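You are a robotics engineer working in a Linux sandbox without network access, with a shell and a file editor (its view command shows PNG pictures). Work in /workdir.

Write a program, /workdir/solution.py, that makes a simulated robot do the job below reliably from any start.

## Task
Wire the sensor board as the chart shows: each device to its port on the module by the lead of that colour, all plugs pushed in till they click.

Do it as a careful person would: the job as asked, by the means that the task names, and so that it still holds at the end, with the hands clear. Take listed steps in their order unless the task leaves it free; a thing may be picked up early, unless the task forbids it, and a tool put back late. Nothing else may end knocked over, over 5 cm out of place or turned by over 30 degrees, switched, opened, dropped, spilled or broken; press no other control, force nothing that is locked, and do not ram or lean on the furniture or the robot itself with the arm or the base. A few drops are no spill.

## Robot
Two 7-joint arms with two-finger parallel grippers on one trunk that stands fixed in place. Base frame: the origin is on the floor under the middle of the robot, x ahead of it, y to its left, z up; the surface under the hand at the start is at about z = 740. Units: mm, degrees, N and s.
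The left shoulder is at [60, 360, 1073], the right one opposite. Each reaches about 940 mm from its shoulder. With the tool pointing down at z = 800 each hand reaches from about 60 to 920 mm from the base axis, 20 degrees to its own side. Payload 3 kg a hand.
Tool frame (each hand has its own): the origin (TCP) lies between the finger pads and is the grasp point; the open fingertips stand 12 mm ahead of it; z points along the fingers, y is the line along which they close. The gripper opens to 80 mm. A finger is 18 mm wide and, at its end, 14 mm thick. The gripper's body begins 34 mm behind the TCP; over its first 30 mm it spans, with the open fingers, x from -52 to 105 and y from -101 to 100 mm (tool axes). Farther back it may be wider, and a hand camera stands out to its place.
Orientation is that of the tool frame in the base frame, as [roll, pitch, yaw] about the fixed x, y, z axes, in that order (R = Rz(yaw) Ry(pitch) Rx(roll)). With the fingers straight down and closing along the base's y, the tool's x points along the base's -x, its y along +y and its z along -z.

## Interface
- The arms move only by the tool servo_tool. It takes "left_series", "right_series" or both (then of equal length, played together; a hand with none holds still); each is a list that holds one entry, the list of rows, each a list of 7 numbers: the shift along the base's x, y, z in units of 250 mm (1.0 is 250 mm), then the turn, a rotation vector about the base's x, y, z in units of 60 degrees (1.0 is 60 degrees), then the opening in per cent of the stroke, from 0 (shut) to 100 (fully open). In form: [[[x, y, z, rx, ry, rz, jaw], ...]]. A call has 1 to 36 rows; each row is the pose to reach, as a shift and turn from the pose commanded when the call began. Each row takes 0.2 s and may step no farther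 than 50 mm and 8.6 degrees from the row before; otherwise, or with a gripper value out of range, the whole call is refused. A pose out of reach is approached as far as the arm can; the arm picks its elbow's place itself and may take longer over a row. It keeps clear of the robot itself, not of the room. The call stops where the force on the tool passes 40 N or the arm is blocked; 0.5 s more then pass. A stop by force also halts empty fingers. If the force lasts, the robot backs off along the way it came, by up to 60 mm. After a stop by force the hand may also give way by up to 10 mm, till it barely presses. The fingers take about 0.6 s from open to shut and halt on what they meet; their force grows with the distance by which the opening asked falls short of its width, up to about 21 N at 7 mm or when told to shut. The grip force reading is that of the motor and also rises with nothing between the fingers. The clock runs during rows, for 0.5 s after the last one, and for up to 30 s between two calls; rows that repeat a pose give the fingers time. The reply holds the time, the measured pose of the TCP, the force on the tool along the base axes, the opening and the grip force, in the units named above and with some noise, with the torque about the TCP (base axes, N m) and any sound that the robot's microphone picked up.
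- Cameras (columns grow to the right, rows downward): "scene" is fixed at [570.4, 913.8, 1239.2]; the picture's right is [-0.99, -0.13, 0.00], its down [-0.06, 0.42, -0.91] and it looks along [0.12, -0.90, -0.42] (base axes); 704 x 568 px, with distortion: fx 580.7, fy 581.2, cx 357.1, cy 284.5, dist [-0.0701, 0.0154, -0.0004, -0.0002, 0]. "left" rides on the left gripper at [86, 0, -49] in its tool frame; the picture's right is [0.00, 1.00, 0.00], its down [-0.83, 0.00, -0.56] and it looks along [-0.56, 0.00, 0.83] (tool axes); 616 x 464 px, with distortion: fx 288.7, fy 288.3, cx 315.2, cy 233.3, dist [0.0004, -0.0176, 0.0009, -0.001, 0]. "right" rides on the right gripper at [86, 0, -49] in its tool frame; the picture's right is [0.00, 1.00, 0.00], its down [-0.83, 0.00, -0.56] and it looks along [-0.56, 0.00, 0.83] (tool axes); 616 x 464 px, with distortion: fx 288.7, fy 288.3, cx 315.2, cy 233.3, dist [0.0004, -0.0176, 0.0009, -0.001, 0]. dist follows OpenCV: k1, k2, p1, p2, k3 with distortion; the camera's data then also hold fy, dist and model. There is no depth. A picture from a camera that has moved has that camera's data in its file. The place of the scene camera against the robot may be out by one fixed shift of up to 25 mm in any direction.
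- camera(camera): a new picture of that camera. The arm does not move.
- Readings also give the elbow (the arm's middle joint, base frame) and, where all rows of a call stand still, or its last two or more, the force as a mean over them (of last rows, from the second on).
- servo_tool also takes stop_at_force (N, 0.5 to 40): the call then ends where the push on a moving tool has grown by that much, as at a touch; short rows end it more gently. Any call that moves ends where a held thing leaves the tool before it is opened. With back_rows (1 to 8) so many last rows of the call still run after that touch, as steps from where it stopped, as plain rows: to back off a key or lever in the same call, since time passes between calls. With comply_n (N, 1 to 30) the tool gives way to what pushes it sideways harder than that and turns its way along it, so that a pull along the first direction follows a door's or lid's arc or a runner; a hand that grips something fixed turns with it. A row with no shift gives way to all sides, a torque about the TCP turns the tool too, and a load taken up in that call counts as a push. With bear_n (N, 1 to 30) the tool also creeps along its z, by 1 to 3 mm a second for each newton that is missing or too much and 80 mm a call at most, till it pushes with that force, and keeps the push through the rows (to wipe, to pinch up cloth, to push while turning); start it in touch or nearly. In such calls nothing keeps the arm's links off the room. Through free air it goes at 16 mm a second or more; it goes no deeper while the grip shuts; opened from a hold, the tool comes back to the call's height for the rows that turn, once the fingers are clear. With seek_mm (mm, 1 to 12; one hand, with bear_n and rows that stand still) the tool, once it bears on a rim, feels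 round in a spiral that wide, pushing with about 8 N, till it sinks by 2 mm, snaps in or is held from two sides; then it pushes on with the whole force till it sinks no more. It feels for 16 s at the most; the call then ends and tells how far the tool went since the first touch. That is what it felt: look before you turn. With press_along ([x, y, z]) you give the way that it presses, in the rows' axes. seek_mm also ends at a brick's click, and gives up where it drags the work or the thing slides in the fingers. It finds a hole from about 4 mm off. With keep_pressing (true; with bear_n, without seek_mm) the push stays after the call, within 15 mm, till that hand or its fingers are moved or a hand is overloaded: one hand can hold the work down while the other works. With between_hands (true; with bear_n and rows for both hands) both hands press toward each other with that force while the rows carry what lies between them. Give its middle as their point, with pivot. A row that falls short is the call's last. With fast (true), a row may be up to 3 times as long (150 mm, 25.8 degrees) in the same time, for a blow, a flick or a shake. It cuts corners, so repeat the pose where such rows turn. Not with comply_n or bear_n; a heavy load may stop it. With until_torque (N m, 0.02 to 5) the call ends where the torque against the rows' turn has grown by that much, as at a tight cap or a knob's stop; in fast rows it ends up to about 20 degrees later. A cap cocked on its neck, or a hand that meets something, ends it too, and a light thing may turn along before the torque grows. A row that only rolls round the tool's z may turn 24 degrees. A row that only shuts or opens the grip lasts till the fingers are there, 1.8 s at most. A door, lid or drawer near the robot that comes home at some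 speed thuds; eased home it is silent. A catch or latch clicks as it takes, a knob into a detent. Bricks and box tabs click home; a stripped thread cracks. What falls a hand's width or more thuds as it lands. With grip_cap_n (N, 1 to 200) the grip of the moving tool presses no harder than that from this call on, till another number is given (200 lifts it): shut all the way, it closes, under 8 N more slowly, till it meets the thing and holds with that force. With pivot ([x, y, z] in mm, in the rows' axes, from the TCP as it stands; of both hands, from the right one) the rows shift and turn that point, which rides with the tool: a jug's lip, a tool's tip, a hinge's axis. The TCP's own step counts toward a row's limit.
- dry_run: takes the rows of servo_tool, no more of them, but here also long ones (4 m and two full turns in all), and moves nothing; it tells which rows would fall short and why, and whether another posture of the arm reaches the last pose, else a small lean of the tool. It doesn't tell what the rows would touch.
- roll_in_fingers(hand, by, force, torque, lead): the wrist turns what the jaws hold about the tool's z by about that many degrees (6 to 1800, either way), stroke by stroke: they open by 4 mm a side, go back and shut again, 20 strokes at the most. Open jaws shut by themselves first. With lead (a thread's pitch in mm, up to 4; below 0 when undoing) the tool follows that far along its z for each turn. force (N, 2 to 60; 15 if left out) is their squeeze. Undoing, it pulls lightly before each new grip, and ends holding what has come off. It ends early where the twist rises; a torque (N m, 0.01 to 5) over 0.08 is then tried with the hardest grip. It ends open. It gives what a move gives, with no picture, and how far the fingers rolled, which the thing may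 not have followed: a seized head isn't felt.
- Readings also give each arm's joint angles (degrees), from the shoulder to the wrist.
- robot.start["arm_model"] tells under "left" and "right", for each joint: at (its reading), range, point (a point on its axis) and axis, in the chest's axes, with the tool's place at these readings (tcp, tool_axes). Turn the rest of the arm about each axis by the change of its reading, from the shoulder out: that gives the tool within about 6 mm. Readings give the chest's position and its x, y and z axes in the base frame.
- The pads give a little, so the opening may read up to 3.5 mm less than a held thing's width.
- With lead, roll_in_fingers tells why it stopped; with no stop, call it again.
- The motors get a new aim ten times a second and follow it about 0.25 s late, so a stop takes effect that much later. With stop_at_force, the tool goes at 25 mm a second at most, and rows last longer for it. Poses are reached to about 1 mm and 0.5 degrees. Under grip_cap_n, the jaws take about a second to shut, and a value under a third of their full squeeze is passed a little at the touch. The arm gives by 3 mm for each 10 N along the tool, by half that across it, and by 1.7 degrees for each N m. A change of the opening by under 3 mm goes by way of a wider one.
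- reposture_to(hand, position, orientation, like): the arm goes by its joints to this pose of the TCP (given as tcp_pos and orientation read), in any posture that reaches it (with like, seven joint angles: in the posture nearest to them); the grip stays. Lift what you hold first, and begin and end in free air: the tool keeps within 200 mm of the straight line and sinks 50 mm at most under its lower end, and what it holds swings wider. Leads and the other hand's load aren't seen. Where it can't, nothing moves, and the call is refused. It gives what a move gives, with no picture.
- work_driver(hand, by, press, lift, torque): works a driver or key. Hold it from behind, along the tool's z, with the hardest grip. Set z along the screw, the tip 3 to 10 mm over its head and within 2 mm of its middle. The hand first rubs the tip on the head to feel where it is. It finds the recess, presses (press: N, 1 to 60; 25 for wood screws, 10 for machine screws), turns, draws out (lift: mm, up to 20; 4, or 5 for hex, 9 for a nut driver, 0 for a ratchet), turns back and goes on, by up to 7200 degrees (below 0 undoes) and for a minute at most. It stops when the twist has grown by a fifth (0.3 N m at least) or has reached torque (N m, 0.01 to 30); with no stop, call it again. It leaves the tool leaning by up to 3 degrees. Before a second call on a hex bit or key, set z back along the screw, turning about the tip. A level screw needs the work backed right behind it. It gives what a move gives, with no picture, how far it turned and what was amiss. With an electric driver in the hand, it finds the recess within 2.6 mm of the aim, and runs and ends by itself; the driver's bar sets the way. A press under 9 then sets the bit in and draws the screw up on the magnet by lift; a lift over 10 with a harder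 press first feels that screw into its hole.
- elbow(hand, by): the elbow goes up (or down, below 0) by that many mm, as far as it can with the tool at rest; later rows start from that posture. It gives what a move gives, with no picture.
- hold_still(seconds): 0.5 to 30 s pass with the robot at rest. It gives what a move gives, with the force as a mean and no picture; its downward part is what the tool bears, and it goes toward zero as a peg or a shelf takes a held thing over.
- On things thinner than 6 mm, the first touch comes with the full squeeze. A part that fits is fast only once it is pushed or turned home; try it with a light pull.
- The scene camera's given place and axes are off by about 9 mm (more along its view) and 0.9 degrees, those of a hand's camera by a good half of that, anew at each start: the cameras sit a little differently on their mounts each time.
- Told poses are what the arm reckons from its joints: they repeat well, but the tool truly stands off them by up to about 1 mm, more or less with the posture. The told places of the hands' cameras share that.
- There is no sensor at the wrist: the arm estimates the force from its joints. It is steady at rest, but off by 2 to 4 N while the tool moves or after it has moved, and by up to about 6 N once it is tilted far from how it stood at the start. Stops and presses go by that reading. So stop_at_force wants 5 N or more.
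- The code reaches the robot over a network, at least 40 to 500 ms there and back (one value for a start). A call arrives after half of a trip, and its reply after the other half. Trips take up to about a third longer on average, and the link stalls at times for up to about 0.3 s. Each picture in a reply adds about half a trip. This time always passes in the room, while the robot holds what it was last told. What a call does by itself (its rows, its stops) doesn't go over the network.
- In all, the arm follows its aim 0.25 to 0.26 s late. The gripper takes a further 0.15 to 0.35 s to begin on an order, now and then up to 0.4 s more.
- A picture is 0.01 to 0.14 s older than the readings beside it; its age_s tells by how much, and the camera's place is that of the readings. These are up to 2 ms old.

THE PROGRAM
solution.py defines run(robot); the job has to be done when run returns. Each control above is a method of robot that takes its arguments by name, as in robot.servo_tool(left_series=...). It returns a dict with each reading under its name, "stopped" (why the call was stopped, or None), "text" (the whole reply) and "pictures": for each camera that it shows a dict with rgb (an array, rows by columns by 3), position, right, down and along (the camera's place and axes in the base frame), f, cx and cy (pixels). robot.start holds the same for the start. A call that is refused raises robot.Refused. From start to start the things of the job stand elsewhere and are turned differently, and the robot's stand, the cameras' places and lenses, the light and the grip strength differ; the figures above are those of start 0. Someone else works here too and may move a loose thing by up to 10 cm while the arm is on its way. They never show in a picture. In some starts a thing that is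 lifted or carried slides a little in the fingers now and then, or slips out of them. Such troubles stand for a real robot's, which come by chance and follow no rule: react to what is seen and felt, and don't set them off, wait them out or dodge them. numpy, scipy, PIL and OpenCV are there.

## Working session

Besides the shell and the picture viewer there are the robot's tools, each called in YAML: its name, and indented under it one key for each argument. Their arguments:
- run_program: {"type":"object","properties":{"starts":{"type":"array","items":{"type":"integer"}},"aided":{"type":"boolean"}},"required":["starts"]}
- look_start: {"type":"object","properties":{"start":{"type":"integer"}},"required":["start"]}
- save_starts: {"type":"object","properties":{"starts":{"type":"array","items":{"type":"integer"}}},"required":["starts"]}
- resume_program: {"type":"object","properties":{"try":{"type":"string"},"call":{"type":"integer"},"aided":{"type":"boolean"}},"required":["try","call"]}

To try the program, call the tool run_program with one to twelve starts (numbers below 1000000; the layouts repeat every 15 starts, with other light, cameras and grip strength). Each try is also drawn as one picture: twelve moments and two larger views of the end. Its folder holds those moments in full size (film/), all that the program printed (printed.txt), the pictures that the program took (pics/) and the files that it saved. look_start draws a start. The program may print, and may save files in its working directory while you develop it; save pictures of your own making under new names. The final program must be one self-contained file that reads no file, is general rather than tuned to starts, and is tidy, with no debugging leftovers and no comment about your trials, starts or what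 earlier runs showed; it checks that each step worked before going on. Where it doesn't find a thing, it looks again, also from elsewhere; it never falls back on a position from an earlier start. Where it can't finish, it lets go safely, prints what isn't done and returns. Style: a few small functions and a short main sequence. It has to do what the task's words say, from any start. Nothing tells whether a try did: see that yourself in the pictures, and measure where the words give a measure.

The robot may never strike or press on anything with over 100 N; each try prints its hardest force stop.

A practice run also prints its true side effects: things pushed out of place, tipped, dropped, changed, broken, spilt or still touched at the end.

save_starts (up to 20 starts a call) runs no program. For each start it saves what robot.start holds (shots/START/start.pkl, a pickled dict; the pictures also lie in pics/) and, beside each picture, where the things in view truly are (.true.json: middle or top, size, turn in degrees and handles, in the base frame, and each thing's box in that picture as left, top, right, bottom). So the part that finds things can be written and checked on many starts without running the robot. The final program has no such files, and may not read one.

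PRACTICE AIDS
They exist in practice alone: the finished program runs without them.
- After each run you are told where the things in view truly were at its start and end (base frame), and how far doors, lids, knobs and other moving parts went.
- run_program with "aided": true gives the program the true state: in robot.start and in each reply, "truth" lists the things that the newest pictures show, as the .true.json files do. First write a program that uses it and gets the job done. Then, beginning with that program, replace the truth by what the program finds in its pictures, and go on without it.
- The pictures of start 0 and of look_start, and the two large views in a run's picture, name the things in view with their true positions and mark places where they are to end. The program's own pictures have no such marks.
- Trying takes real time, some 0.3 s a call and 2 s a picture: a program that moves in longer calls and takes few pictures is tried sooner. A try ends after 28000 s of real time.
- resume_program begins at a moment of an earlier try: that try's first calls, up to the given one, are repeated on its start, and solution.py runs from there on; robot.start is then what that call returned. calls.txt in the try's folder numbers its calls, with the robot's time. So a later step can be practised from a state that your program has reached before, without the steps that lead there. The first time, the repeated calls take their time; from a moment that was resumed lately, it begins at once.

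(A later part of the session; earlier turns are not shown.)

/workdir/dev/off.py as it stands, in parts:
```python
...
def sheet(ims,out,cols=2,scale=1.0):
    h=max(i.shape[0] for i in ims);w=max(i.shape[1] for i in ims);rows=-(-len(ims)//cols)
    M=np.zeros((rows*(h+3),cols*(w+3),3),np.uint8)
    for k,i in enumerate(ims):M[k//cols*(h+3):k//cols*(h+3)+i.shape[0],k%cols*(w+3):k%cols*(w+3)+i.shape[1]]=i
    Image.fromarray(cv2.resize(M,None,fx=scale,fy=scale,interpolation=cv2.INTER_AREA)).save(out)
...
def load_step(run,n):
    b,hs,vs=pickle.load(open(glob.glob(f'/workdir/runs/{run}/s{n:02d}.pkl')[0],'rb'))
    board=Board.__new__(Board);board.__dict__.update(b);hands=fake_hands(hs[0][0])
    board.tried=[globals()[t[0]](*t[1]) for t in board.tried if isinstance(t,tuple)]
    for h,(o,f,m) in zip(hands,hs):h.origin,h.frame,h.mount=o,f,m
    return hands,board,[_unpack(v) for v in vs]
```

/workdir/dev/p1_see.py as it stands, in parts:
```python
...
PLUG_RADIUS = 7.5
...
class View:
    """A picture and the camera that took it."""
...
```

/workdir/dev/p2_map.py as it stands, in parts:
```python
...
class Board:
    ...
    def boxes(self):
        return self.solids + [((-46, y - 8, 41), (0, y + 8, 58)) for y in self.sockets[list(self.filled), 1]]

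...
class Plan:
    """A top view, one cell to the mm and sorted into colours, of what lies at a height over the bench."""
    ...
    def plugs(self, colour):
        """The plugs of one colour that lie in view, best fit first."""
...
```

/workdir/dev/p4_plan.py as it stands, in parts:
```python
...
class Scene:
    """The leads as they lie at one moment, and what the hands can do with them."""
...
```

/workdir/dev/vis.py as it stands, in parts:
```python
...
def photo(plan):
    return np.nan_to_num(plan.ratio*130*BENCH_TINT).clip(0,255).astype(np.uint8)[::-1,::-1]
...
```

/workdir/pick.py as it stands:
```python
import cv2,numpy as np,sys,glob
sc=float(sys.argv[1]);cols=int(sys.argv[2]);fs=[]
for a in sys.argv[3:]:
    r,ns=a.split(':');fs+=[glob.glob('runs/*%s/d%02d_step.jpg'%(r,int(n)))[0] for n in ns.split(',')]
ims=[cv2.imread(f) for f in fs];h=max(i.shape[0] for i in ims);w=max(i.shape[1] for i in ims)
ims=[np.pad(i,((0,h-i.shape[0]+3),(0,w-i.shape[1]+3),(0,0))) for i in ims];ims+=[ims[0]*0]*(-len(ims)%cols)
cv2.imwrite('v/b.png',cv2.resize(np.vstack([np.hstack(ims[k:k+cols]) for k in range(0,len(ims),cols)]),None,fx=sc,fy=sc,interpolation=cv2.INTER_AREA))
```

```bash
cd /workdir && cat dev/p5_act.py dev/vis.py dev/dbg.py
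```

```text
# ---------------------------------------------------------------- doing it

GRIP = 9.0        # from a held plug's middle back to the tool's origin ...
SAG = 8.4         # ... and from its axis up to the tool's origin
SEATED = -17.0    # x of the middle of a plug that has clicked in
VIEW = 90.0       # height at which a hanging plug is looked at, with the bench behind it ...
HANG = 170.0      # ... and at which it is caught
PATIENCE = 3600   # seconds after which the job is given up


def look_closely(hand, board, point, heading, height):
    """A plan of the surroundings of a point, from straight above it."""
    hand.rise()
    hand.move([*(point - 45 * toward(heading))[:2], SAFE], heading)
    low, high = np.maximum(point[:2] - 65, board.low), np.minimum(point[:2] + 65, board.high)
    return Plan([hand.look()], board.boxes(), low, high, height)


def find_plug(hand, board, colour, point, heading):
    """The plug that was seen at this point, as it lies now; None if it has gone."""
    plugs = look_closely(hand, board, point, heading, PLUG_RADIUS).plugs(colour)
    return next((plug for plug in plugs if np.linalg.norm(plug.middle - point) < 9), None)


def find_cable(hand, board, colour, point, heading):
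    """The cable's middle and its heading near this point; None if it has gone."""
    plan = look_closely(hand, board, point, heading, 2.5)
    cells = plan.points[plan.masks[colour] & (np.linalg.norm(plan.points - point, axis=-1) < 13)]
    if len(cells) > 30:
        along = np.linalg.svd(cells - cells.mean(0), full_matrices=False)[2][0]
        return Plug(cells.mean(0), heading + wrap(2 * (np.degrees(np.arctan2(along[1], along[0])) - heading)) / 2)


def touch_bench(hand, tilt):
    """Lower the fingers onto the bench; False if something else is under them."""
    low = touch_height(tilt)
    spot = [*hand.position[:2], low - 4]
    for _ in range(2):
        hand.move(spot, tilt=tilt, pace=1.5, stop_at_force=6)
        if hand.position[2] < low + 2.2:
            return hand.move(hand.position + 0.7 * UP, tilt=tilt)
    return False


def rake(board, step):
    """Set the shut fingers behind a lead and draw it toward the robot."""
    hand, point, tilt = step.hand, step.point, step.tilt
    hand.opening = 0.0
    cable = find_cable(hand, board, step.colour, point, 0)
    if cable is None:
        return
    x, y, low = cable.middle[0] + step.behind - 2, point[1], touch_height(tilt)
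    back = np.clip(x + 52, 0, 22)
    if all(hand.move([x - back, y, z], 0, tilt) for z in (120, low + 22)):
        hand.move([x, y, low + np.clip(-8 - x, 1, 17)], 0, tilt, pace=2, stop_at_force=6)
        touch_bench(hand, tilt)
        hand.move([step.goal_x - 2, y, hand.position[2] + 0.5], 0, TILT, pace=5, stop_at_force=8)
        hand.move(hand.position + [np.clip(-70 - hand.position[0], -15, 12), 0, 25], pace=10)


def take(board, step):
    """Close the fingers on a plug or a cable that lies on the bench."""
    hand, tilt = step.hand, TILT * step.on_plug
    hand.opening = JAWS
    found = (find_plug if step.on_plug else find_cable)(hand, board, step.colour, step.point, step.heading)
    if found is None:
        return
    point, heading = found.middle - GRIP * step.on_plug * toward(found.heading), hand.unwrap(found.heading)
    if all(hand.move([*point[:2], z], heading, tilt) for z in (SAFE, touch_height(tilt) + 18)) and touch_bench(hand, tilt):
        hand.grip(0)
        if not (hand.has_plug if step.on_plug else hand.has_lead and hand.gap < 6.5):
            hand.grip(JAWS)


def let_go(hand):
    """Set down what the hand holds and draw the fingers away from it."""
    if hand.has_lead:
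        if hand.position[2] > 300:
            hand.move([-160, 10 + 20 * hand.side, 470], 90 * hand.side, pace=15)
            hand.move([-160, 40 + 330 * hand.side, 60], pace=15)
        elif hand.position[2] > 100:
            hand.move([-160, hand.position[1], 70], pace=15)
        hand.grip(28)
        hand.move(hand.position + [-15, 0, 80], tilt=hand.tilt)


def lay_aside(hand, lane):
    """Draw a held plug over the bench to a lane and leave it there, pointing outward."""
    heading, low = 90 * hand.side, touch_height(TILT) + 1.5
    if hand.has_plug and hand.move(hand.position + 22 * UP, pace=8):
        hand.move([*(lane - GRIP * toward(heading))[:2], low + 22], heading, pace=8, stop_at_force=10)
        hand.move([*hand.position[:2], low], pace=3, stop_at_force=6)
    let_go(hand)


def pull_out(hand, top, heading):
    """Draw a held lead out from under the others; if it snags, ease it back and return False."""
    for position, *turn in (([*hand.position[:2], 190], hand.heading, hand.tilt), (top, heading, TILT)):
        if hand.has_lead and hand.position[2] < position[2]:
            hand.move(position, *turn, pace=15, stop_at_force=15)
            if hand.has_lead and hand.reply["stopped"]:
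                log('NOTE snag', hand.position)  # DEBUG
                hand.move([-140, hand.position[1] - 130 * toward(hand.heading)[1], 85], tilt=hand.tilt, pace=12)
                return False
    return hand.has_lead


def hoist(hand, drop, heading):
    """Let a held lead hang still; returns about where its lower plug is, or None if it did not come up."""
    plug = np.array([-135, 20 + 182 * hand.side, VIEW])
    spot = plug + (68 if hand.has_plug else 36) * toward(heading) + (drop - VIEW) * UP
    if not pull_out(hand, spot + 130 * UP, heading):
        return None
    # The plug's nose rests on the bench for a moment and then leaves it slowly, which stops its swing.
    for height, pace in ((10, 15), (46, 1.5), (VIEW, 6)):
        hand.move(spot + height * UP, heading, pace=pace)
    return plug if hand.has_lead else None


def find_hanging(hand, colour, guess):
    """The middle and the axis of a hanging plug, from three sides."""
    for turns in ((160, 115, 70), (75, 110, 155)):
        views = [hand.look_at(guess, hand.side * turn, -17, 250) for turn in turns]
        keep('c', (colour, guess, [_pack(v) for v in views]))  # DEBUG
        found = hanging_plug(views, colour, guess)
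        if found:
            return found


def level(holder, catcher, drop):
    """Bring the hands side by side from one over the other, with the lead slack between them."""
    side = holder.side
    middle = np.array([-160, 20 + 100 * side, HANG])
    move_both([holder, catcher], [(middle + drop * np.array([0, 0.3 * side, 0.62]), 90 * side, TILT),
                                  (middle - drop * np.array([0, 0.3 * side, 0]), -90 * side, -30)], pace=20)
    move_both([holder, catcher], [(middle + [0, 0.39 * drop * hand.side - 60 * side, 20], 10 * hand.side, TILT)
                                  for hand in (holder, catcher)], pace=20)


def pinch(holder, catcher, middle, axis):
    """Raise a hanging plug and close the free hand on it from the side, as it would on one that lies on the bench."""
    heading, before = 90 * catcher.side, holder.position
    lean = np.arctan2(axis @ toward(heading), -axis[2])
    if abs(lean) > 0.3:
        return False
    holder.move(before + (HANG - middle[2]) * UP, pace=8)
    grip = middle + holder.position - before - GRIP * axis
    away, tilt = np.cos(lean) * toward(heading) + np.sin(lean) * UP, TILT - 90 + np.degrees(lean)
    if holder.has_lead and all(catcher.move(grip + back * away, heading, tilt, pace) for back, pace in ((60, 25), (SAG, 12))):
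        catcher.grip(0)
    if not catcher.has_plug:
        catcher.grip(50)
        catcher.move(catcher.position + 90 * away, tilt=catcher.tilt)
    return catcher.has_plug


def catch(holder, catcher, colour, drop):
    """Hang a lead from one hand, take its lower plug with the other and bring the hands level.

    A kinked lead's plug hangs aslant, so each new attempt turns the lead another way.
    """
    let_go(catcher)
    catcher.opening = 50.0
    for turn in (90, 15, 55):
        catcher.park()
        guess = hoist(holder, drop, holder.side * turn) if holder.has_lead else None
        found = guess is not None and find_hanging(catcher, colour, guess)
        if found and pinch(holder, catcher, *found):
            level(holder, catcher, drop)
            return True
    return False


def clicked(hand):
    return "snap" in hand.reply["text"].partition("heard")[2]


def rock_home(hand, socket):
    """Press on a plug that binds in its socket, and rock it up and down."""
    _, y, z = socket + SAG * UP - hand.position
    hand.servo([[0, y / 250, (z + lift) / 250, 0, 0, 0, 0] for lift in (0, 0, -1.5, -3, -3, -1, 1, 3, 3, 1, 0, 0)],
               bear_n=20, press_along=[1, 0, 0])


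def plug_in(hand, board, k):
    """Push the held plug into a socket until it clicks, and let go of it either way."""
    socket = board.sockets[k]
    hand.move(socket + [-100, 0, 70], 0, pace=25)
    in_hand(hand)  # DEBUG
    for lift in (0, -3, 3):
        if not hand.has_plug or not hand.move(socket + [-57, 0, SAG + lift], 0, pace=15):
            break
        hand.move(socket + [-44, 0, SAG + lift], 0, pace=4, stop_at_force=8)
        hand.stay(4, bear_n=15, seek_mm=5, press_along=[1, 0, 0])
        short = SEATED - GRIP - hand.position[0]
        if not clicked(hand) and -2 < short < 8:
            rock_home(hand, socket)
        if clicked(hand):
            board.filled[k] = 0
        if clicked(hand) or short < -2:     # past the seat without a click, the plug has slid in the fingers
            break
    if k not in board.filled:
        hand.move(socket + [-90, 0, SAG], 0, pace=8)
    let_go(hand)


def plug_both(hands, board, colour):
    """Plug in the two held ends of a lead, the one farther from the board's middle first."""
    ys = board.sockets[:, 1]
    (first, j), (second, k) = sorted(zip(hands, board.pair(colour)), key=lambda job: -abs(ys[job[1]] - ys.mean()))
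    for y in sorted({min(ys[j], 280), ys[j]}):      # far out, a swung-in arm is at its limits and may not turn over
        move_both([first, second], [([-170, y, 170], 0, TILT), ([-170, y + 280 * second.side, 170], 10 * second.side, TILT)])
        first.reach_posture()
    if first.has_plug and second.has_plug:
        plug_in(first, board, j)
    if j in board.filled and second.has_plug:
        first.park()
        plug_in(second, board, k)


def wire(hands, board, colour, drop):
    """With a lead in one hand, get a plug into each hand and plug both in; a plug that is lost is caught again."""
    for _ in range(4):
        catcher, holder = sorted(hands, key=lambda hand: (hand.has_plug, hand.has_lead))
        loose = holder.has_lead and not any(k in board.filled for k in board.pair(colour))
        if not loose or not catch(holder, catcher, colour, DROP if holder.has_plug else drop):
            break
        if holder.has_plug and catcher.has_plug:
            plug_both(hands, board, colour)
    free(hands)


def free(hands):
    """Leave both hands empty."""
    other, holder = sorted(hands, key=lambda hand: hand.has_lead)
    if holder.has_lead:
        let_go(other)
        other.park()
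        let_go(holder)


def mend(hands, board, k):
    """Take a plug out of its socket, and plug it in again or, if its other end is loose, wire the whole lead anew."""
    pair = board.pair(board.colours[k])
    hand = hands[pair.index(k)]
    hands[1 - pair.index(k)].park()
    hand.opening = 28.0
    grip = board.sockets[k] + [SEATED - GRIP - max(board.filled.pop(k) - 2, 0), 0, SAG]
    hand.move(grip + [-140, 0, 120], 0)
    hand.reach_posture()
    if hand.move(grip + [-15, 0, 50], 0) and hand.move(grip, pace=5, stop_at_force=8):
        hand.grip(0)
    hand.move(hand.position + [-45, 0, 0], pace=5)
    if any(j in board.filled for j in pair):
        plug_in(hand, board, k)
    else:
        wire(hands, board, board.colours[k], DROP)


def work(hands, board):
    """Look, take one step and look again, until a look shows every plug in its socket."""
    while hands[0].reply["t"] < PATIENCE:
        views = overview(hands)
        board.inspect(views)
        inspected(hands, board, views)  # DEBUG
        if board.faulty() is not None:
            mend(hands, board, board.faulty())
            continue
        if len(board.filled) == len(board.sockets):
            return
        step = Scene(hands, board, views).next_step()
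        if step is None:
            raise Stuck("no loose lead can be reached")
        board.tried.append(step)
        hands[1 - hands.index(step.hand)].park()
        if isinstance(step, Rake):
            rake(board, step)
        elif step.lane is None:
            take(board, step)
            wire(hands, board, step.colour, step.drop)
        else:
            take(board, step)
            lay_aside(step.hand, step.lane)
    raise Stuck("too many attempts failed")


def run(robot):
    hands, board = [Hand(robot, "left"), Hand(robot, "right")], None
    try:
        board = survey(hands)
        board.find_edges(overview(hands))
        work(hands, board)
    except (Stuck, robot.Refused) as reason:
        with suppress(robot.Refused):
            free(hands)
            overview(hands)
        left = [colour for colour in COLOURS if not (board and all(k in board.filled for k in board.pair(colour)))]
        print(f"Not done ({reason}); leads not wired: {', '.join(left)}")


# ---- development only
import pickle, time, io
from PIL import Image
np.set_printoptions(precision=1,suppress=True,linewidth=220)
PAL={'yellow':(255,230,0),'orange':(255,120,0),'green':(0,190,0),'purple':(170,0,220),'black':(0,0,0),'metal':(255,255,255)}
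def photo(plan):
    return np.nan_to_num(plan.ratio*130*BENCH_TINT).clip(0,255).astype(np.uint8)[::-1,::-1]
def paint(scene,step=None,text=''):
    plan=scene.plan;im=np.nan_to_num(plan.ratio*130*BENCH_TINT).clip(0,255).astype(np.uint8)
    px=lambda p:(int(round(p[1]-plan.points[0,0,1])),int(round(p[0]-plan.points[0,0,0])))
    for l in scene.loops:
        for p in l[::4]:cv2.circle(im,px(p),1,(255,255,255),-1)
    for e in scene.ends:
        for p in e.path[::6]:cv2.circle(im,px(p),0,(255,255,255),-1)
        if e.plug:cv2.arrowedLine(im,px(e.plug.middle-28*toward(e.plug.heading)),px(e.plug.middle+34*toward(e.plug.heading)),(0,255,0),1,tipLength=.15)
        else:cv2.circle(im,px(e.path[0]),6,(255,0,0),1)
    s=step
    if isinstance(s,Rake):cv2.line(im,px(s.point+[s.behind,-14,0]),px(s.point+[s.behind,14,0]),(0,255,255),2);cv2.arrowedLine(im,px(s.point),px([s.goal_x,s.point[1]]),(0,255,255),1)
    if isinstance(s,Hold):cv2.line(im,px(s.point-25*toward(s.heading+90)),px(s.point+25*toward(s.heading+90)),(255,0,255),3)
    if isinstance(s,Hold) and s.lane is not None:cv2.arrowedLine(im,px(s.point),px(s.lane),(255,0,255),1,tipLength=.05)
    im=np.ascontiguousarray(im[::-1,::-1]);cv2.putText(im,text,(4,im.shape[0]-6),0,.5,(255,255,255),1)
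    return im
def describe(s):
    if isinstance(s,Rake):return 'rake %s %s (%d,%d) +%d t%d to %d'%(s.hand.name[0],s.colour,*s.point[:2],s.behind,s.tilt,s.goal_x)
    if isinstance(s,Hold) and s.lane is not None:return 'draw %s %s (%d,%d) to %d'%(s.hand.name[0],s.colour,*s.point[:2],s.lane[0])
    if isinstance(s,Hold):return 'hold %s %s %s (%d,%d) h%d d%d'%(s.hand.name[0],s.colour,'plug' if s.on_plug else 'cable',*s.point[:2],s.heading,s.drop)
    return 'none'
def log(*a):print(*a)
_F=[];_N=[0]
def log(*a):
    if not _F:_F.append(open('log.txt','w'))
    print(*a,file=_F[0],flush=True)
def save(im,tag):
    Image.fromarray(im).save('d%02d_%s.jpg'%(_N[0],tag),quality=88)
_servo=Hand.servo
def _heard(r):return ' '.join(l for l in r['text'].split('\n') if l.startswith('heard'))[:50]
def _why(r):return (r['stopped'] or '').split('): ')[-1][:44]
def _logged(self,rows,**o):
    goal=self.position+np.array(rows[-1][:3])@self.frame*250
    ok=_servo(self,rows,**o);r=self.reply;n=self.name;_C[0]+=1
    err=np.linalg.norm(goal-self.position)
    log('  %d %s'%(_C[0],n[0]),self.position,'h%.0f'%self.heading,'E%.1f'%err,'F',np.round(r[n+'_force']).astype(int),'g%.1f'%self.gap,'q',np.round(r[n+'_joint angles']).astype(int),_why(r),_heard(r),'FAR' if err>4 and ok else '','ELBOW%d'%r['left_elbow'][1] if r['left_elbow'][1]>610 else '')
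    return ok
Hand.servo=_logged;_C=[0]
_look=Hand.look
def _looked(self):
    _C[0]+=1;return _look(self)
Hand.look=_looked
_both=move_both
def move_both(hands,poses,pace=25,**k):
    _both(hands,poses,pace);r=hands[0].reply;ok=not r['stopped'];_C[0]+=1
    errs=[np.linalg.norm(h.position-p[0]) for h,p in zip(hands,poses)]
    log('  %d both'%_C[0],*[str(h.position)+' h%.0f E%.1f g%.1f F%s'%(h.heading,e,h.gap,np.round(r[h.name+'_force']).astype(int)) for h,e in zip(hands,errs)],_why(r),_heard(r),'FAR' if max(errs)>4 and ok else '','ELBOW%d'%r['left_elbow'][1] if r['left_elbow'][1]>610 else '')
def _pack(v):
    d=dict(v.__dict__);d['rgb']=cv2.imencode('.png',v.rgb.astype(np.uint8))[1];return d
def inspected(hands,board,views):
    _N[0]+=1
    if hands[0].reply['t']>1600 and len(board.filled)<10:raise Stuck('dev time cap')
    pickle.dump((dict(board.__dict__,tried=[(type(s).__name__,tuple(s._replace(hand=None))) for s in board.tried]),[(h.origin,h.frame,h.mount) for h in hands],[_pack(v) for v in views]),open('s%02d.pkl'%_N[0],'wb'))
    log('LOOK',_N[0],'call',_C[0],' '.join('%d:%.0f/%.1f'%(k,board.filled.get(k,99),f) for k,f in sorted(getattr(board,'fits',{}).items())))
    if board.faulty() is not None or len(board.filled)==10:
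        t='mend %s'%board.faulty() if board.faulty() is not None else 'DONE t%.0f'%hands[0].reply['t'];log('STEP',_N[0],t)
        im=np.ascontiguousarray(photo(Plan(views,[((900,0,0),(901,1,1))],board.low,board.high,loop_height)));cv2.putText(im,'%d %s'%(_N[0],t),(4,im.shape[0]-6),0,.5,(255,255,255),1);save(im,'step')
_next=Scene.next_step
def _stepped(self):
    s=_next(self);t=describe(s)
    log('STEP',_N[0],'call',_C[0],'t%.0f'%max(h.reply['t'] for h in self.hands),t);save(paint(self,s,'%d %s'%(_N[0],t)),'step');return s
Scene.next_step=_stepped
def keep(tag,data):pickle.dump(data,open('%s%02d_%03d.pkl'%(tag,_N[0],_C[0]),'wb'))
def in_hand(hand):
    v=hand.look();keep('h',(_pack(v),hand.position,hand.axes,hand.name))
```

```bash
cd /workdir && cat dev/off.py && cat lg2.sh ln.sh && sh lg2.sh '025_start63*' && ls runs/025_start63 runs/025_start63/pics | head -150
```

```text
import pickle,glob,json,time,types
for f in('p1_see','p2_map','p3_hand','p4_plan','vis'):exec(compile(open(f'/workdir/dev/{f}.py').read(),f,'exec'))
def survey_log(s):
    return pickle.load(open(glob.glob(f'/workdir/runs/00[78]_start{s}/log.pkl')[0],'rb'))
def fake_hands(O):
    hs=[Hand(types.SimpleNamespace(start={}),n) for n in('left','right')]
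    for h in hs:h.origin=O
    return hs
def load_layout(s):
    S,ml,mr=pickle.load(open('/workdir/dev/cal.pkl','rb'))[s];O=np.array([S[:,0].mean(),0,S[0,2]-SOCKET_HEIGHT])
    board=Board(S-O,'yellow green purple green yellow orange purple black orange black'.split())
    views=[View(r['pictures'][c],O,np.eye(3),ml if c=='left' else mr) for t,c,r in survey_log(s) if t=='home']
    return fake_hands(O),board,views
def sheet(ims,out,cols=2,scale=1.0):
    h=max(i.shape[0] for i in ims);w=max(i.shape[1] for i in ims);rows=-(-len(ims)//cols)
    M=np.zeros((rows*(h+3),cols*(w+3),3),np.uint8)
    for k,i in enumerate(ims):M[k//cols*(h+3):k//cols*(h+3)+i.shape[0],k%cols*(w+3):k%cols*(w+3)+i.shape[1]]=i
    Image.fromarray(cv2.resize(M,None,fx=scale,fy=scale,interpolation=cv2.INTER_AREA)).save(out)
def _unpack(d):
    v=View.__new__(View);v.__dict__.update(d);v.rgb=cv2.imdecode(d['rgb'],1).astype(np.float32);return v
def load_step(run,n):
    b,hs,vs=pickle.load(open(glob.glob(f'/workdir/runs/{run}/s{n:02d}.pkl')[0],'rb'))
    board=Board.__new__(Board);board.__dict__.update(b);hands=fake_hands(hs[0][0])
    board.tried=[globals()[t[0]](*t[1]) for t in board.tried if isinstance(t,tuple)]
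    for h,(o,f,m) in zip(hands,hs):h.origin,h.frame,h.mount=o,f,m
    return hands,board,[_unpack(v) for v in vs]
python3 /workdir/lg.py "$1" | sed -E 's/ \(-?[0-9]+,-?[0-9]+\)( to -?[0-9]+)?:/:/; s/C\([0-9|,-]+\)/C/g; s/c\([0-9|,-]+\)/c/g; s/ plug//; s/\[chart 10 ygpgyopbob\]//; s/(yel|ora|gre|pur|bla)[a-z]+/\1/; s/:$//' | tr '\n' '|' | sed -E 's/\|(0[0-9][0-9]_)/\n\1/g'; echo
awk -v a=$2 -v b=$3 '$1+0>=a && $1+0<=b' /workdir/runs/$1/log.txt | sed -E 's/  +/ /g; s/the force on the tool changed by as much as/touch/; s/it sank and bears again, or is held from two/sank/' | cut -c1-${4:-140}
025_start63 |1 draw l gre|2 draw r ora|3 draw r pur|4 rake r bla|5 hold r gre: c c C R + +|6 hold r bla: C + +|7 hold r yel cable: C C R x277 FAR279l C R x309 + FAR310l FAR312l +|8 hold r ora|9 hold r pur|10 hold r ora|11 hold r pur|12 hold r ora cable: C c C + +|13 hold r pur cable: C C R + +|14 DONE t1159|
runs/025_start63:
c05_124.pkl
c05_130.pkl
c05_142.pkl
c06_191.pkl
c07_240.pkl
c07_263.pkl
c07_295.pkl
c12_369.pkl
c12_391.pkl
c12_397.pkl
c13_444.pkl
c13_465.pkl
calls.txt
d01_step.jpg
d02_step.jpg
d03_step.jpg
d04_step.jpg
d05_step.jpg
d06_step.jpg
d07_step.jpg
d08_step.jpg
d09_step.jpg
d10_step.jpg
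d11_step.jpg
d12_step.jpg
d13_step.jpg
d14_step.jpg
film
film.png
h05_153.pkl
h05_162.pkl
h06_200.pkl
h06_210.pkl
h07_274.pkl
h07_306.pkl
h07_316.pkl
h12_406.pkl
h12_415.pkl
h13_475.pkl
h13_484.pkl
log.txt
pics
printed.txt
s01.pkl
s02.pkl
s03.pkl
s04.pkl
s05.pkl
s06.pkl
s07.pkl
s08.pkl
s09.pkl
s10.pkl
s11.pkl
s12.pkl
s13.pkl
s14.pkl
solution.py

runs/025_start63/pics:
000_left.json
000_left.png
000_right.json
000_right.png
000_scene.json
000_scene.png
002_right.json
002_right.png
004_right.json
004_right.png
006_right.json
006_right.png
009_right.json
009_right.png
011_right.json
011_right.png
015_right.json
015_right.png
019_left.json
019_left.png
021_left.json
021_left.png
024_left.json
024_left.png
026_left.json
026_left.png
029_left.json
029_left.png
033_left.json
033_left.png
036_left.json
036_left.png
042_left.json
042_left.png
043_right.json
043_right.png
045_left.json
045_left.png
046_right.json
046_right.png
050_left.json
050_left.png
069_left.json
069_left.png
070_right.json
070_right.png
074_right.json
074_right.png
092_left.json
092_left.png
093_right.json
093_right.png
097_right.json
097_right.png
114_left.json
114_left.png
115_right.json
115_right.png
119_right.json
119_right.png
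130_left.json
130_left.png
131_right.json
131_right.png
135_right.json
135_right.png
150_left.json
150_left.png
152_left.json
152_left.png
154_left.json
154_left.png
156_left.json
156_left.png
158_left.json
158_left.png
160_left.json
160_left.png
170_left.json
170_left.png
172_left.json
172_left.png
174_left.json
174_left.png
187_left.json
187_left.png
197_right.json
197_right.png
206_left.json
```

```bash
cd /workdir && grep -n STEP runs/025_start63/log.txt; sh ln.sh 025_start63 326 350 120; ls runs/025_start63/pics | grep json | tr '\n' ' ' | cut -c 700-; cat runs/025_start63/pics/135_right.json; sed -n '325,335p' runs/025_start63/calls.txt | cut -c1-150
```

```text
23:STEP 1 call 37 t59 draw l green (-224,321) to -216
40:STEP 2 call 55 t98 draw r orange (-169,-210) to -216
57:STEP 3 call 73 t134 draw r purple (-129,-123) to -176
74:STEP 4 call 91 t174 rake r black (-28,-182) +8 t32 to -113
87:STEP 5 call 105 t200 hold r green plug (-218,10) h-87 d427
145:STEP 6 call 172 t360 hold r black plug (-108,-273) h-94 d427
189:STEP 7 call 221 t477 hold r yellow cable (-173,-34) h-179 d387
284:STEP 8 call 326 t752 hold r orange plug (-218,-331) h-95 d427
289:STEP 9 call 332 t763 hold r purple plug (-176,-332) h-92 d427
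294:STEP 10 call 338 t775 hold r orange plug (-219,-331) h-93 d427
299:STEP 11 call 344 t788 hold r purple plug (-175,-331) h-91 d427
304:STEP 12 call 350 t800 hold r orange cable (-215,-286) h-93 d417
370:STEP 13 call 425 t981 hold r purple cable (-173,-282) h-91 d417
431:STEP 14 DONE t1159
 327 l [-214.9 380.3 235.2] h-0 E0.4 F [0 1 0] g27.8 q [-110 28 98 148 -82 18 -123] 
 328 r [-214.7 -286.8 164.3] h-95 E0.7 F [ 1 -1 3] g21.8 q [-39 25 59 126 -53 71 -32] 
 330 both [-214.8 260.3 234.5] h0 E0.6 g27.8 F[-1 -1 -1] [-214.9 -100. 235.3] h1 E0.3 g21.8 F[3 1 2] 
 333 l [-215.4 380.4 235.1] h-0 E0.6 F [ 0 -2 0] g27.8 q [-110 29 98 148 -81 19 -124] 
 334 r [-175.5 -287.6 165.4] h-93 E0.9 F [2 0 3] g21.8 q [-35 29 55 120 -57 72 -35] 
 336 both [-214.5 259.2 235.4] h-0 E1.0 g27.8 F[-1 0 1] [-214.5 -100. 235. ] h0 E0.5 g21.8 F[0 0 2] 
 339 l [-214.4 379.8 235.9] h0 E1.1 F [ 0 0 -1] g27.8 q [-110 28 99 148 -81 19 -123] 
 340 r [-216.6 -286.5 164.9] h-94 E0.5 F [0 0 5] g21.8 q [-38 23 58 127 -53 69 -33] 
 342 both [-215.1 260.4 234.8] h-0 E0.4 g27.8 F[-2 0 -1] [-215.2 -100.6 235.3] h0 E0.8 g21.8 F[0 0 2] 
 345 l [-215.6 380.3 234.9] h0 E0.7 F [ 0 -1 -2] g27.8 q [-110 29 98 148 -81 19 -123] 
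 346 r [-175.2 -287.1 164.6] h-92 E0.6 F [-2 0 2] g21.8 q [-34 29 55 120 -57 72 -35] 
 348 both [-215. 259.2 234.5] h0 E1.0 g27.8 F[0 1 0] [-213.9 -100.2 235.2] h0 E1.1 g21.8 F[0 0 1] 
ft.json 229_left.json 239_right.json 250_left.json 261_left.json 262_right.json 265_right.json 279_left.json 281_left.json 283_left.json 304_right.json 306_right.json 308_right.json 319_left.json 338_left.json 340_left.json 342_left.json 354_left.json 364_right.json 374_left.json 375_right.json 378_right.json 380_left.json 381_right.json 384_right.json 386_left.json 387_right.json 390_right.json 393_left.json 394_right.json 397_right.json 399_left.json 400_right.json 403_right.json 416_left.json 418_left.json 420_left.json 439_right.json 441_right.json 443_right.json 445_right.json 447_right.json 449_right.json 459_right.json 468_left.json 477_left.json 478_right.json 482_right.json 494_left.json 497_left.json 499_left.json 517_right.json 519_right.json 521_right.json 531_left.json 540_right.json 549_left.json 550_right.json 
{"position": [546.3, 8.8, 991.8], "right": [-0.9992, -0.0391, 0.0015], "down": [-0.0391, 0.9986, 0.0366], "along": [-0.0029, 0.0365, -0.9993], "f": 288.7, "cx": 315.2, "cy": 233.3, "fy": 288.3, "dist": [0.0004, -0.0176, 0.0009, -0.001, 0], "model": "radial", "age_s": 0.083}325 751.8 s camera
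326 752.1 s camera
327 756.1 s servo_tool
328 759.5 s servo_tool
329 759.7 s camera
330 763.3 s servo_tool
331 763.5 s camera
332 763.7 s camera
333 767.8 s servo_tool
334 771.2 s servo_tool
335 771.4 s camera
```

```bash
cd /workdir && cat > dev/t31.py <<'EOF'
import sys
exec(open('/workdir/dev/off.py').read())
def pic(run,name):
    d=json.load(open(f'/workdir/runs/{run}/pics/{name}.json'));d['rgb']=np.array(Image.open(f'/workdir/runs/{run}/pics/{name}.png').convert('RGB'));return d
if __name__=='__main__':
  ims=[]
  for run,n,name,colour,pt in (('025_start63',8,'378_right','orange',(-218,-331)),('025_start63',9,'384_right','purple',(-176,-332))):
    hands,board,views=load_step(run,n);h=hands[1];v=View(pic(run,name),h.origin,h.frame,h.mount);pt=np.array([*pt,0.])
    low,high=np.maximum(pt[:2]-65,board.low),np.minimum(pt[:2]+65,board.high)
    p=Plan([v],board.boxes(),low,high,PLUG_RADIUS);print(v.position,p.plugs(colour),p.scores,low,high)
    sc=Scene(hands,board,views);print([(e.colour,e.plug) for e in sc.ends if e.colour==colour])
    ims.append(photo(p))
  sheet(ims,'v/a.png',2,3)
EOF
python3 dev/t31.py
```

```text
[-217.  -329.3  249.3] [Plug(middle=array([-218. , -321.2,    7.5]), heading=np.float64(-93.55555555555554))] [np.float64(2.4), np.float64(2.33)] [-248. -396.] [-153. -266.]
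[('orange', Plug(middle=array([-182.4,  141.7,    4. ]), heading=np.float64(87.26190476190476))), ('orange', Plug(middle=array([-218.9, -331.7,    4. ]), heading=np.float64(-95.18181818181819)))]
[-175.8 -329.8  249.7] [Plug(middle=array([-175.4, -322. ,    7.5]), heading=np.float64(-92.24489795918367))] [np.float64(2.4), np.float64(2.36)] [-241. -397.] [-111. -267.]
[('purple', Plug(middle=array([-176.5, -332.3,    4. ]), heading=np.float64(-92.1730769230769))), ('purple', Plug(middle=array([-138.5,  141.8,    4. ]), heading=np.float64(83.38461538461536)))]
```

```bash
cd /workdir && sh lg2.sh '025_start6[56]*'; grep -n STEP runs/025_start65/log.txt | sed -n '5,22p'; grep -n STEP runs/025_start66/log.txt | sed -n '5,22p'
```

```text
025_start65 |1 draw l ora|2 draw r bla|3 rake l gre|4 draw l gre|5 rake r yel|6 draw r yel|7 rake l pur|8 rake l pur|9 rake r pur|10 rake r pur|11 rake l pur|12 hold l ora: C + +|13 hold l gre: C R + +|14 hold l pur|15 hold l pur|16 hold l pur|17 hold l pur|18 hold l pur|19 hold l pur|20 hold r bla: C + +|21 hold l pur|22 hold l pur|23 rake l pur|24 rake l pur|25 rake l pur|26 rake l pur|27 hold l pur: C R + +|28 hold r yel: C R x586 + FAR587l FAR589l +|29 DONE t1538
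025_start66 |1 draw r ora|2 draw l gre|3 rake l pur|4 draw l pur|5 rake l bla|6 hold r ora: C + +|7 rake r yel|8 rake l bla|9 draw r yel|10 draw r yel|11 draw r yel|12 draw r yel|13 rake r yel: passed248r|14 rake r yel: passed263r|15 rake r yel|16 draw r yel: left294r|17 rake r bla|18 rake r bla|19 rake r bla|20 rake r bla|21 hold l pur: C + +|22 hold r bla: C + +|23 rake r yel|24 rake r yel|25 hold l yel cable: C C R + +|26 hold l gre: C R + +|27 DONE t1261|
87:STEP 5 call 105 t254 rake r yellow (-58,-184) +12 t32 to -119
100:STEP 6 call 119 t286 draw r yellow (-128,-230) to -170
117:STEP 7 call 137 t328 rake l purple (-28,192) +9 t32 to -68
130:STEP 8 call 151 t360 rake l purple (-55,294) +14 t45 to -90
143:STEP 9 call 165 t390 rake r purple (-18,-60) +9 t45 to -53
156:STEP 10 call 179 t420 rake r purple (-55,-107) +27 t32 to -53
169:STEP 11 call 193 t450 rake l purple (-69,222) +11 t45 to -83
183:STEP 12 call 208 t480 hold l orange plug (-213,481) h90 d427
226:STEP 13 call 256 t630 hold l green plug (-166,481) h96 d427
270:STEP 14 call 305 t774 hold l purple plug (-105,351) h90 d427
281:STEP 15 call 317 t801 hold l purple plug (-105,351) h90 d427
292:STEP 16 call 329 t828 hold l purple plug (-104,351) h90 d427
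303:STEP 17 call 341 t857 hold l purple plug (-104,351) h90 d427
314:STEP 18 call 353 t884 hold l purple plug (-105,351) h90 d427
325:STEP 19 call 365 t911 hold l purple plug (-103,351) h91 d427
336:STEP 20 call 377 t940 hold r black plug (-216,-325) h-97 d427
379:STEP 21 call 425 t1087 hold l purple plug (-104,351) h90 d427
390:STEP 22 call 437 t1116 hold l purple plug (-105,351) h90 d427
87:STEP 5 call 105 t207 rake l black (-59,123) +16 t32 to -115
100:STEP 6 call 119 t234 hold r orange plug (-203,-261) h-100 d427
144:STEP 7 call 168 t361 rake r yellow (-51,-100) +9 t45 to -118
157:STEP 8 call 182 t386 rake l black (-90,134) +15 t32 to -115
170:STEP 9 call 196 t410 draw r yellow (-104,-198) to -214
180:STEP 10 call 207 t429 draw r yellow (-105,-198) to -214
191:STEP 11 call 219 t448 draw r yellow (-104,-198) to -214
201:STEP 12 call 230 t468 draw r yellow (-105,-198) to -214
211:STEP 13 call 241 t487 rake r yellow (-108,-169) +26 t32 to -114
225:STEP 14 call 256 t510 rake r yellow (-127,-165) +23 t32 to -137
238:STEP 15 call 270 t534 rake r yellow (-142,-175) +25 t32 to -149
251:STEP 16 call 284 t558 draw r yellow (-171,-187) to -214
265:STEP 17 call 299 t585 rake r black (-53,-81) +11 t45 to -60
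278:STEP 18 call 313 t609 rake r black (-56,-122) +15 t45 to -74
291:STEP 19 call 327 t633 rake r black (-56,-185) +16 t45 to -88
305:STEP 20 call 342 t659 rake r black (-89,-219) +14 t32 to -108
318:STEP 21 call 356 t682 hold l purple plug (-164,487) h101 d427
359:STEP 22 call 402 t796 hold r black plug (-116,-271) h-88 d427
```

```bash
cd /workdir && sh ln.sh 025_start65 305 317 150; sh ln.sh 025_start66 196 207 150; python3 pick.py 0.9 2 025_start65:12,14,21 025_start66:6,9,14
```

```text
 306 r [-215.2 -250.1 235.4] h0 E0.5 F [-2 -1 -2] g27.8 q [ -92 26 99 146 -84 26 -104] 
 307 l [-105.8 306.7 165.1] h90 E0.4 F [0 1 1] g22.3 q [-31 38 51 106 -62 76 -41] 
 309 l [-104.2 339.8 165.5] h93 E0.9 F [0 1 0] g22.3 q [-33 37 50 107 -62 75 -42] 
 310 l [-104.5 340.7 33.3] h93 E0.4 F [1 0 2] g22.3 q [-28 52 42 103 -72 70 -33] 
 311 l [-104.4 341.2 27.2] h93 E16.2 F [2 1 3] g22.3 q [-27 52 42 103 -73 69 -33] touch 
 312 l [-103.8 341.7 25.5] h94 E14.6 F [0 2 4] g22.3 q [-27 52 41 103 -73 69 -32] touch 
 313 l [-104.9 341.9 165.3] h93 E1.2 F [1 1 0] g22.3 q [-33 37 50 107 -61 75 -42] 
 314 both [-214.6 259.2 234.4] h0 E1.1 g22.3 F[-1 1 -1] [-214.7 -101.2 235.6] h0 E1.4 g27.8 F[-3 -1 -3] 
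 197 l [-215. 380.8 234.9] h-0 E0.8 F [0 1 1] g0.0 q [-110 27 98 148 -80 17 -125] 
 198 r [-111.3 -153.9 164.7] h-83 E1.1 F [-3 -3 1] g22.0 q [-11 42 47 97 -59 81 -38] 
 200 r [-106.3 -185.2 165.8] h-84 E1.0 F [-2 -1 1] g22.0 q [-14 40 47 100 -59 78 -40] 
 201 r [-106.4 -185.8 32.8] h-84 E0.4 F [-3 -4 2] g22.0 q [-10 54 40 96 -69 72 -32] 
 202 r [-106.1 -185.7 32.2] h-84 E21.3 F [-5 0 4] g22.0 q [-10 54 40 97 -69 72 -32] touch 
 203 r [-105.6 -185.5 33.6] h-84 E22.7 F [-5 -4 5] g22.0 q [-10 54 40 96 -68 72 -33] touch 
 204 r [-105.8 -186.4 164.5] h-84 E1.1 F [-1 -3 1] g22.0 q [-14 41 47 99 -59 80 -41] 
 205 both [-215.7 259.3 235.3] h-0 E1.1 g0.0 F[1 1 0] [-215.8 -99.6 234. ] h0 E1.4 g22.0 F[-1 -2 2] 
```

View /workdir/v/b.png

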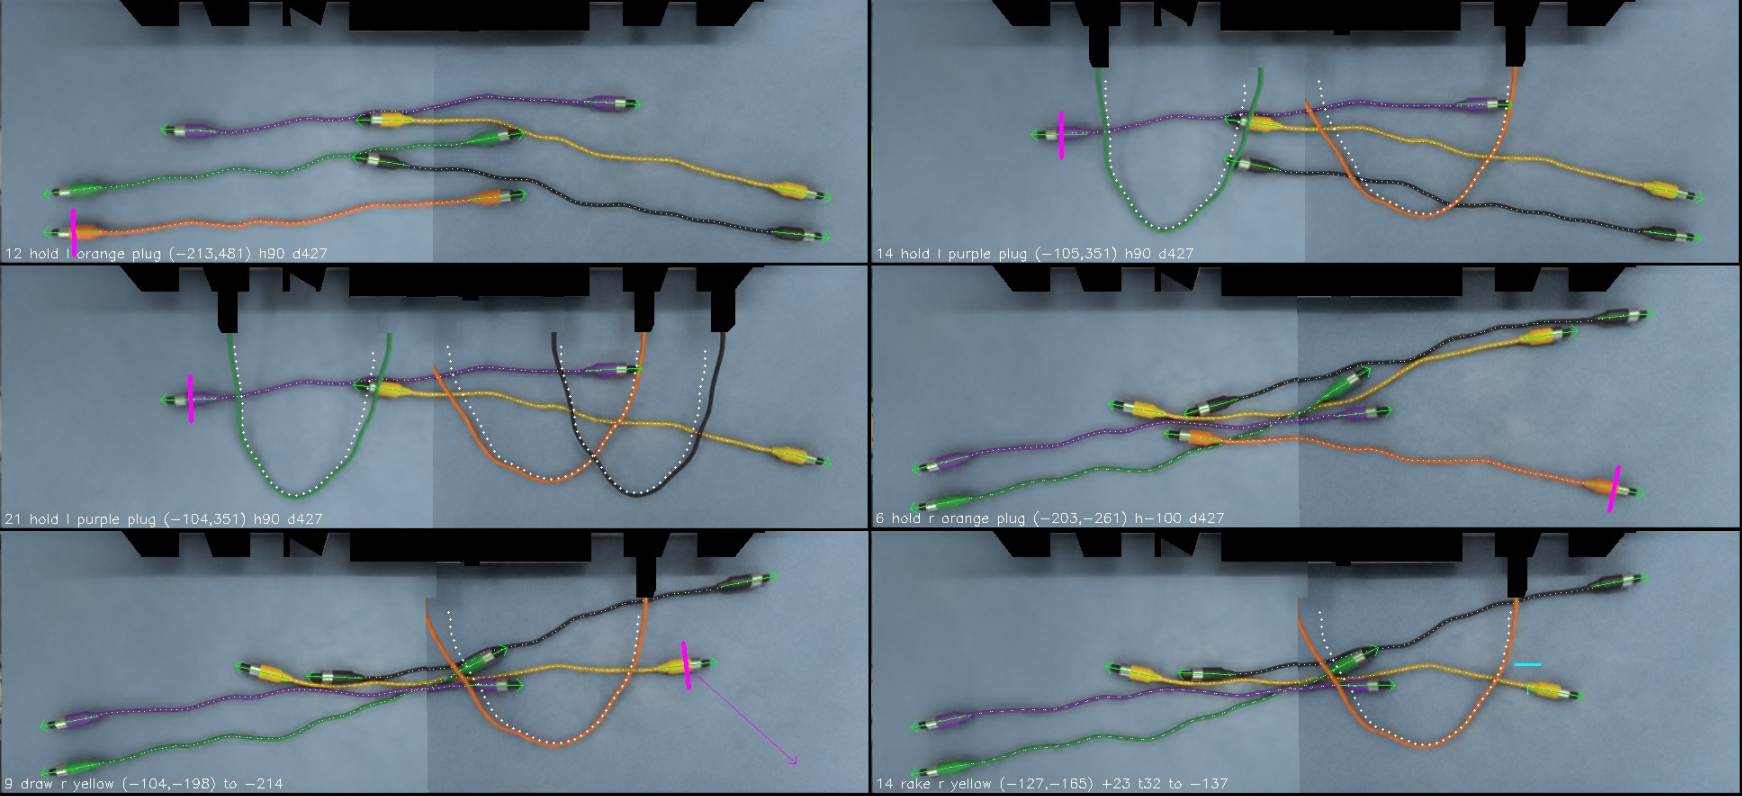

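```bash
cd /workdir && sh lg2.sh '025_start7[013]*'; sh lg2.sh '025_start61*'; sh ln.sh 025_start71 166 178 170; echo; sh ln.sh 025_start73 535 546 170; echo; grep -n "left the\|left " runs/025_start61/log.txt | cut -c1-200; sh ln.sh 025_start66 288 296 170
```

```text
025_start70 |1 draw l gre|2 draw r ora|3 draw l pur|4 rake r yel|5 draw r yel|6 rake r bla|7 rake r bla|8 hold r bla|9 hold r bla|10 hold r bla cable: C C + +|11 hold r yel|12 hold r ora|13 hold l gre: C R + +|14 hold r yel|15 hold r ora|16 hold l pur: C R + +|17 hold r yel cable: C C R + +|18 hold r ora cable: C C + FAR485l FAR488l FAR489l FAR490l|19 mend 8: POP505 C + +|20 DONE t1357
025_start71 |1 draw l gre|2 draw r ora|3 draw r bla|4 rake l pur|5 draw l pur|6 rake r yel|7 rake r yel|8 rake r yel|9 hold r ora: THUD174 left174r|10 hold l ora: c c C + +|11 hold r gre: C R + +|12 hold l pur: C R + +|13 rake r yel|14 rake l yel|15 rake l yel|16 hold r yel: C R + +|17 hold r bla: C + +|18 DONE t994
025_start73 |1 draw l ora|2 draw r gre|3 rake r yel|4 rake r pur|5 rake r pur|6 draw r pur|7 rake l bla|8 rake l bla|9 rake r bla|10 rake r bla|11 rake r bla|12 rake r bla|13 rake r bla|14 rake r bla|15 rake r bla|16 hold r gre: C R + +|17 draw l ora|18 rake r yel|19 rake r yel|20 rake r bla|21 draw r bla|22 rake l yel|23 rake l yel|24 rake l yel|25 hold l ora|26 hold l yel: C R + +|27 hold r ora: C + +|28 hold r pur: THUD543 left543r|29 hold l pur: C R + +|30 hold r bla: C + +|31 DONE t1379|
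025_start61 |1 draw l pur|2 draw r ora|3 rake r bla|4 draw r bla|5 rake r yel|6 hold r yel: C + +|7 rake l gre|8 hold l pur: C R + +|9 hold l gre|10 hold r bla: C + +|11 hold r ora: C + +|12 rake l gre|13 hold l gre: left358l|14 hold l gre: C + +|15 DONE t920|
 166 l [-215.1 380.6 234.7] h-0 E0.7 F [ 2 1 -2] g28.1 q [-109 32 97 148 -84 22 -123] 
 167 r [-218. -279. 165.1] h-88 E0.8 F [ 2 3 -2] g22.0 q [-38 22 58 129 -55 66 -36] 
 169 r [-213.1 -309.4 165.7] h-90 E1.5 F [1 2 0] g22.0 q [-42 21 58 129 -55 66 -37] 
 170 r [-215.4 -309. 32. ] h-90 E1.4 F [ 1 0 -2] g22.0 q [-30 40 44 126 -73 63 -23] 
 171 r [-214.4 -308.9 15.5] h-90 E4.7 F [ 1 1 -2] g22.0 q [-29 42 42 124 -75 62 -22] touch 
 172 r [-214.4 -309.7 15.6] h-90 E1.0 F [ 1 1 -2] g22.0 q [-29 42 42 124 -75 63 -22] 
 173 r [-214.4 -309.8 15.6] h-90 E0.1 F [ 1 1 -3] g14.0 q [-29 42 42 124 -75 63 -22] 
 174 r [-215. -308.5 190.3] h-90 E1.4 F [ 1 0 -1] g0.0 q [-43 16 60 130 -51 65 -40] the held thing left the tool; the commanded heard: thud 
 175 both [-214.7 259.8 235.6] h0 E0.7 g50.0 F[ 1 0 -3] [-215.2 -99.4 235.8] h0 E1.0 g0.0 F[-2 -1 1] 
 178 r [-215.1 -251.1 235.1] h0 E1.1 F [-1 2 0] g0.0 q [ -96 19 102 146 -79 20 -105] 

 535 l [-215.3 380.5 235.1] h0 E0.6 F [0 0 1] g27.8 q [-110 31 98 148 -84 21 -122] 
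 536 r [-154.7 -268.4 164.7] h-85 E0.3 F [ 1 1 -2] g22.6 q [-32 32 54 116 -61 72 -40] 
 538 r [-152.6 -296.3 164.6] h-85 E0.5 F [ 0 0 -2] g22.6 q [-35 30 54 118 -62 70 -41] 
 539 r [-153.3 -296.6 33.2] h-86 E0.5 F [ 0 1 -2] g22.6 q [-26 46 43 114 -75 66 -30] 
 540 r [-152.5 -296. 15. ] h-86 E4.2 F [ 1 1 -3] g22.6 q [-25 48 41 113 -76 65 -30] touch 
 541 r [-153.1 -297.1 15.4] h-86 E1.3 F [ 2 0 -2] g22.6 q [-25 48 41 113 -76 65 -29] 
 542 r [-153.1 -296.9 15.5] h-86 E0.2 F [ 1 0 -3] g14.0 q [-25 48 41 113 -76 65 -29] 
 543 r [-152.9 -296.4 143.3] h-86 E46.7 F [ 2 0 -3] g0.0 q [-32 32 50 118 -62 69 -40] the held thing left the tool; the commanded heard: thud 
 544 r [-153.4 -296.1 165.3] h-86 E0.7 F [ 1 2 -1] g0.0 q [-33 29 52 118 -60 69 -41] 
 545 both [-214.3 258.9 234.7] h0 E1.4 g49.9 F[-1 1 1] [-214.5 -100.3 235.2] h0 E0.6 g0.0 F[-2 1 -2] 

19:  repost left [ -95.   22.  101.  146.  -81.   23. -106.] [-215.  260.  235.] 80.1
38:  repost left [ -95.   22.  101.  146.  -82.   22. -105.] [-215.  259.  235.] 27.7
180:  repost left [-61.  34.  71. 135. -98.  30. -94.] [-170.  231.  170.] 13.9
207:  repost left [ -95.   23.  101.  146.  -80.   23. -107.] [-215.  260.  236.] 22.0
250:  repost left [ -95.   22.  101.  146.  -81.   22. -107.] [-215.  261.  236.] 27.7
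315:  358 l [-151.3  362.9   87.8] h85 E102.2 F [0 0 1] g0.0 q [-124  -40  130  125   -4   32  -78] the held thing left the tool; the commanded    
318:  repost left [ -95.   22.  101.  146.  -81.   22. -106.] [-215.  260.  235.] 0.0
 288 r [-166.4 -178.2 165.1] h-110 E0.4 F [-3 -2 1] g22.0 q [-15 39 48 101 -46 86 -18] 
 289 r [-166.3 -178.4 33. ] h-111 E0.5 F [-2 -3 2] g22.0 q [-10 53 41 98 -54 78 -12] 
 290 r [-166.1 -178.5 15.5] h-111 E4.6 F [-4 -2 2] g22.0 q [ -9 54 39 98 -55 77 -12] touch 
 291 r [-166.2 -178.5 15.5] h-111 E0.7 F [-4 -2 2] g22.0 q [ -9 54 39 98 -55 76 -11] 
 292 r [-166.3 -178.4 16. ] h-111 E0.5 F [-3 -2 0] g13.9 q [ -9 54 39 98 -55 76 -11] 
 293 r [-166.6 -179.1 38.8] h-111 E1.1 F [-3 -2 0] g0.0 q [-10 52 40 99 -53 78 -12] 
 294 r [-167. -178.9 38.7] h-111 E140.5 F [-4 -2 1] g0.0 q [ -9 52 40 99 -53 78 -12] the held thing left the tool; the commanded 
 295 r [-166.5 -178.4 30.1] h-111 E13.7 F [-3 -2 0] g0.0 q [ -9 52 40 98 -53 77 -12] touch 
 296 r [-167.1 -178.7 164.9] h-111 E0.7 F [-1 -3 0] g0.0 q [-14 38 47 101 -45 85 -18] 
```

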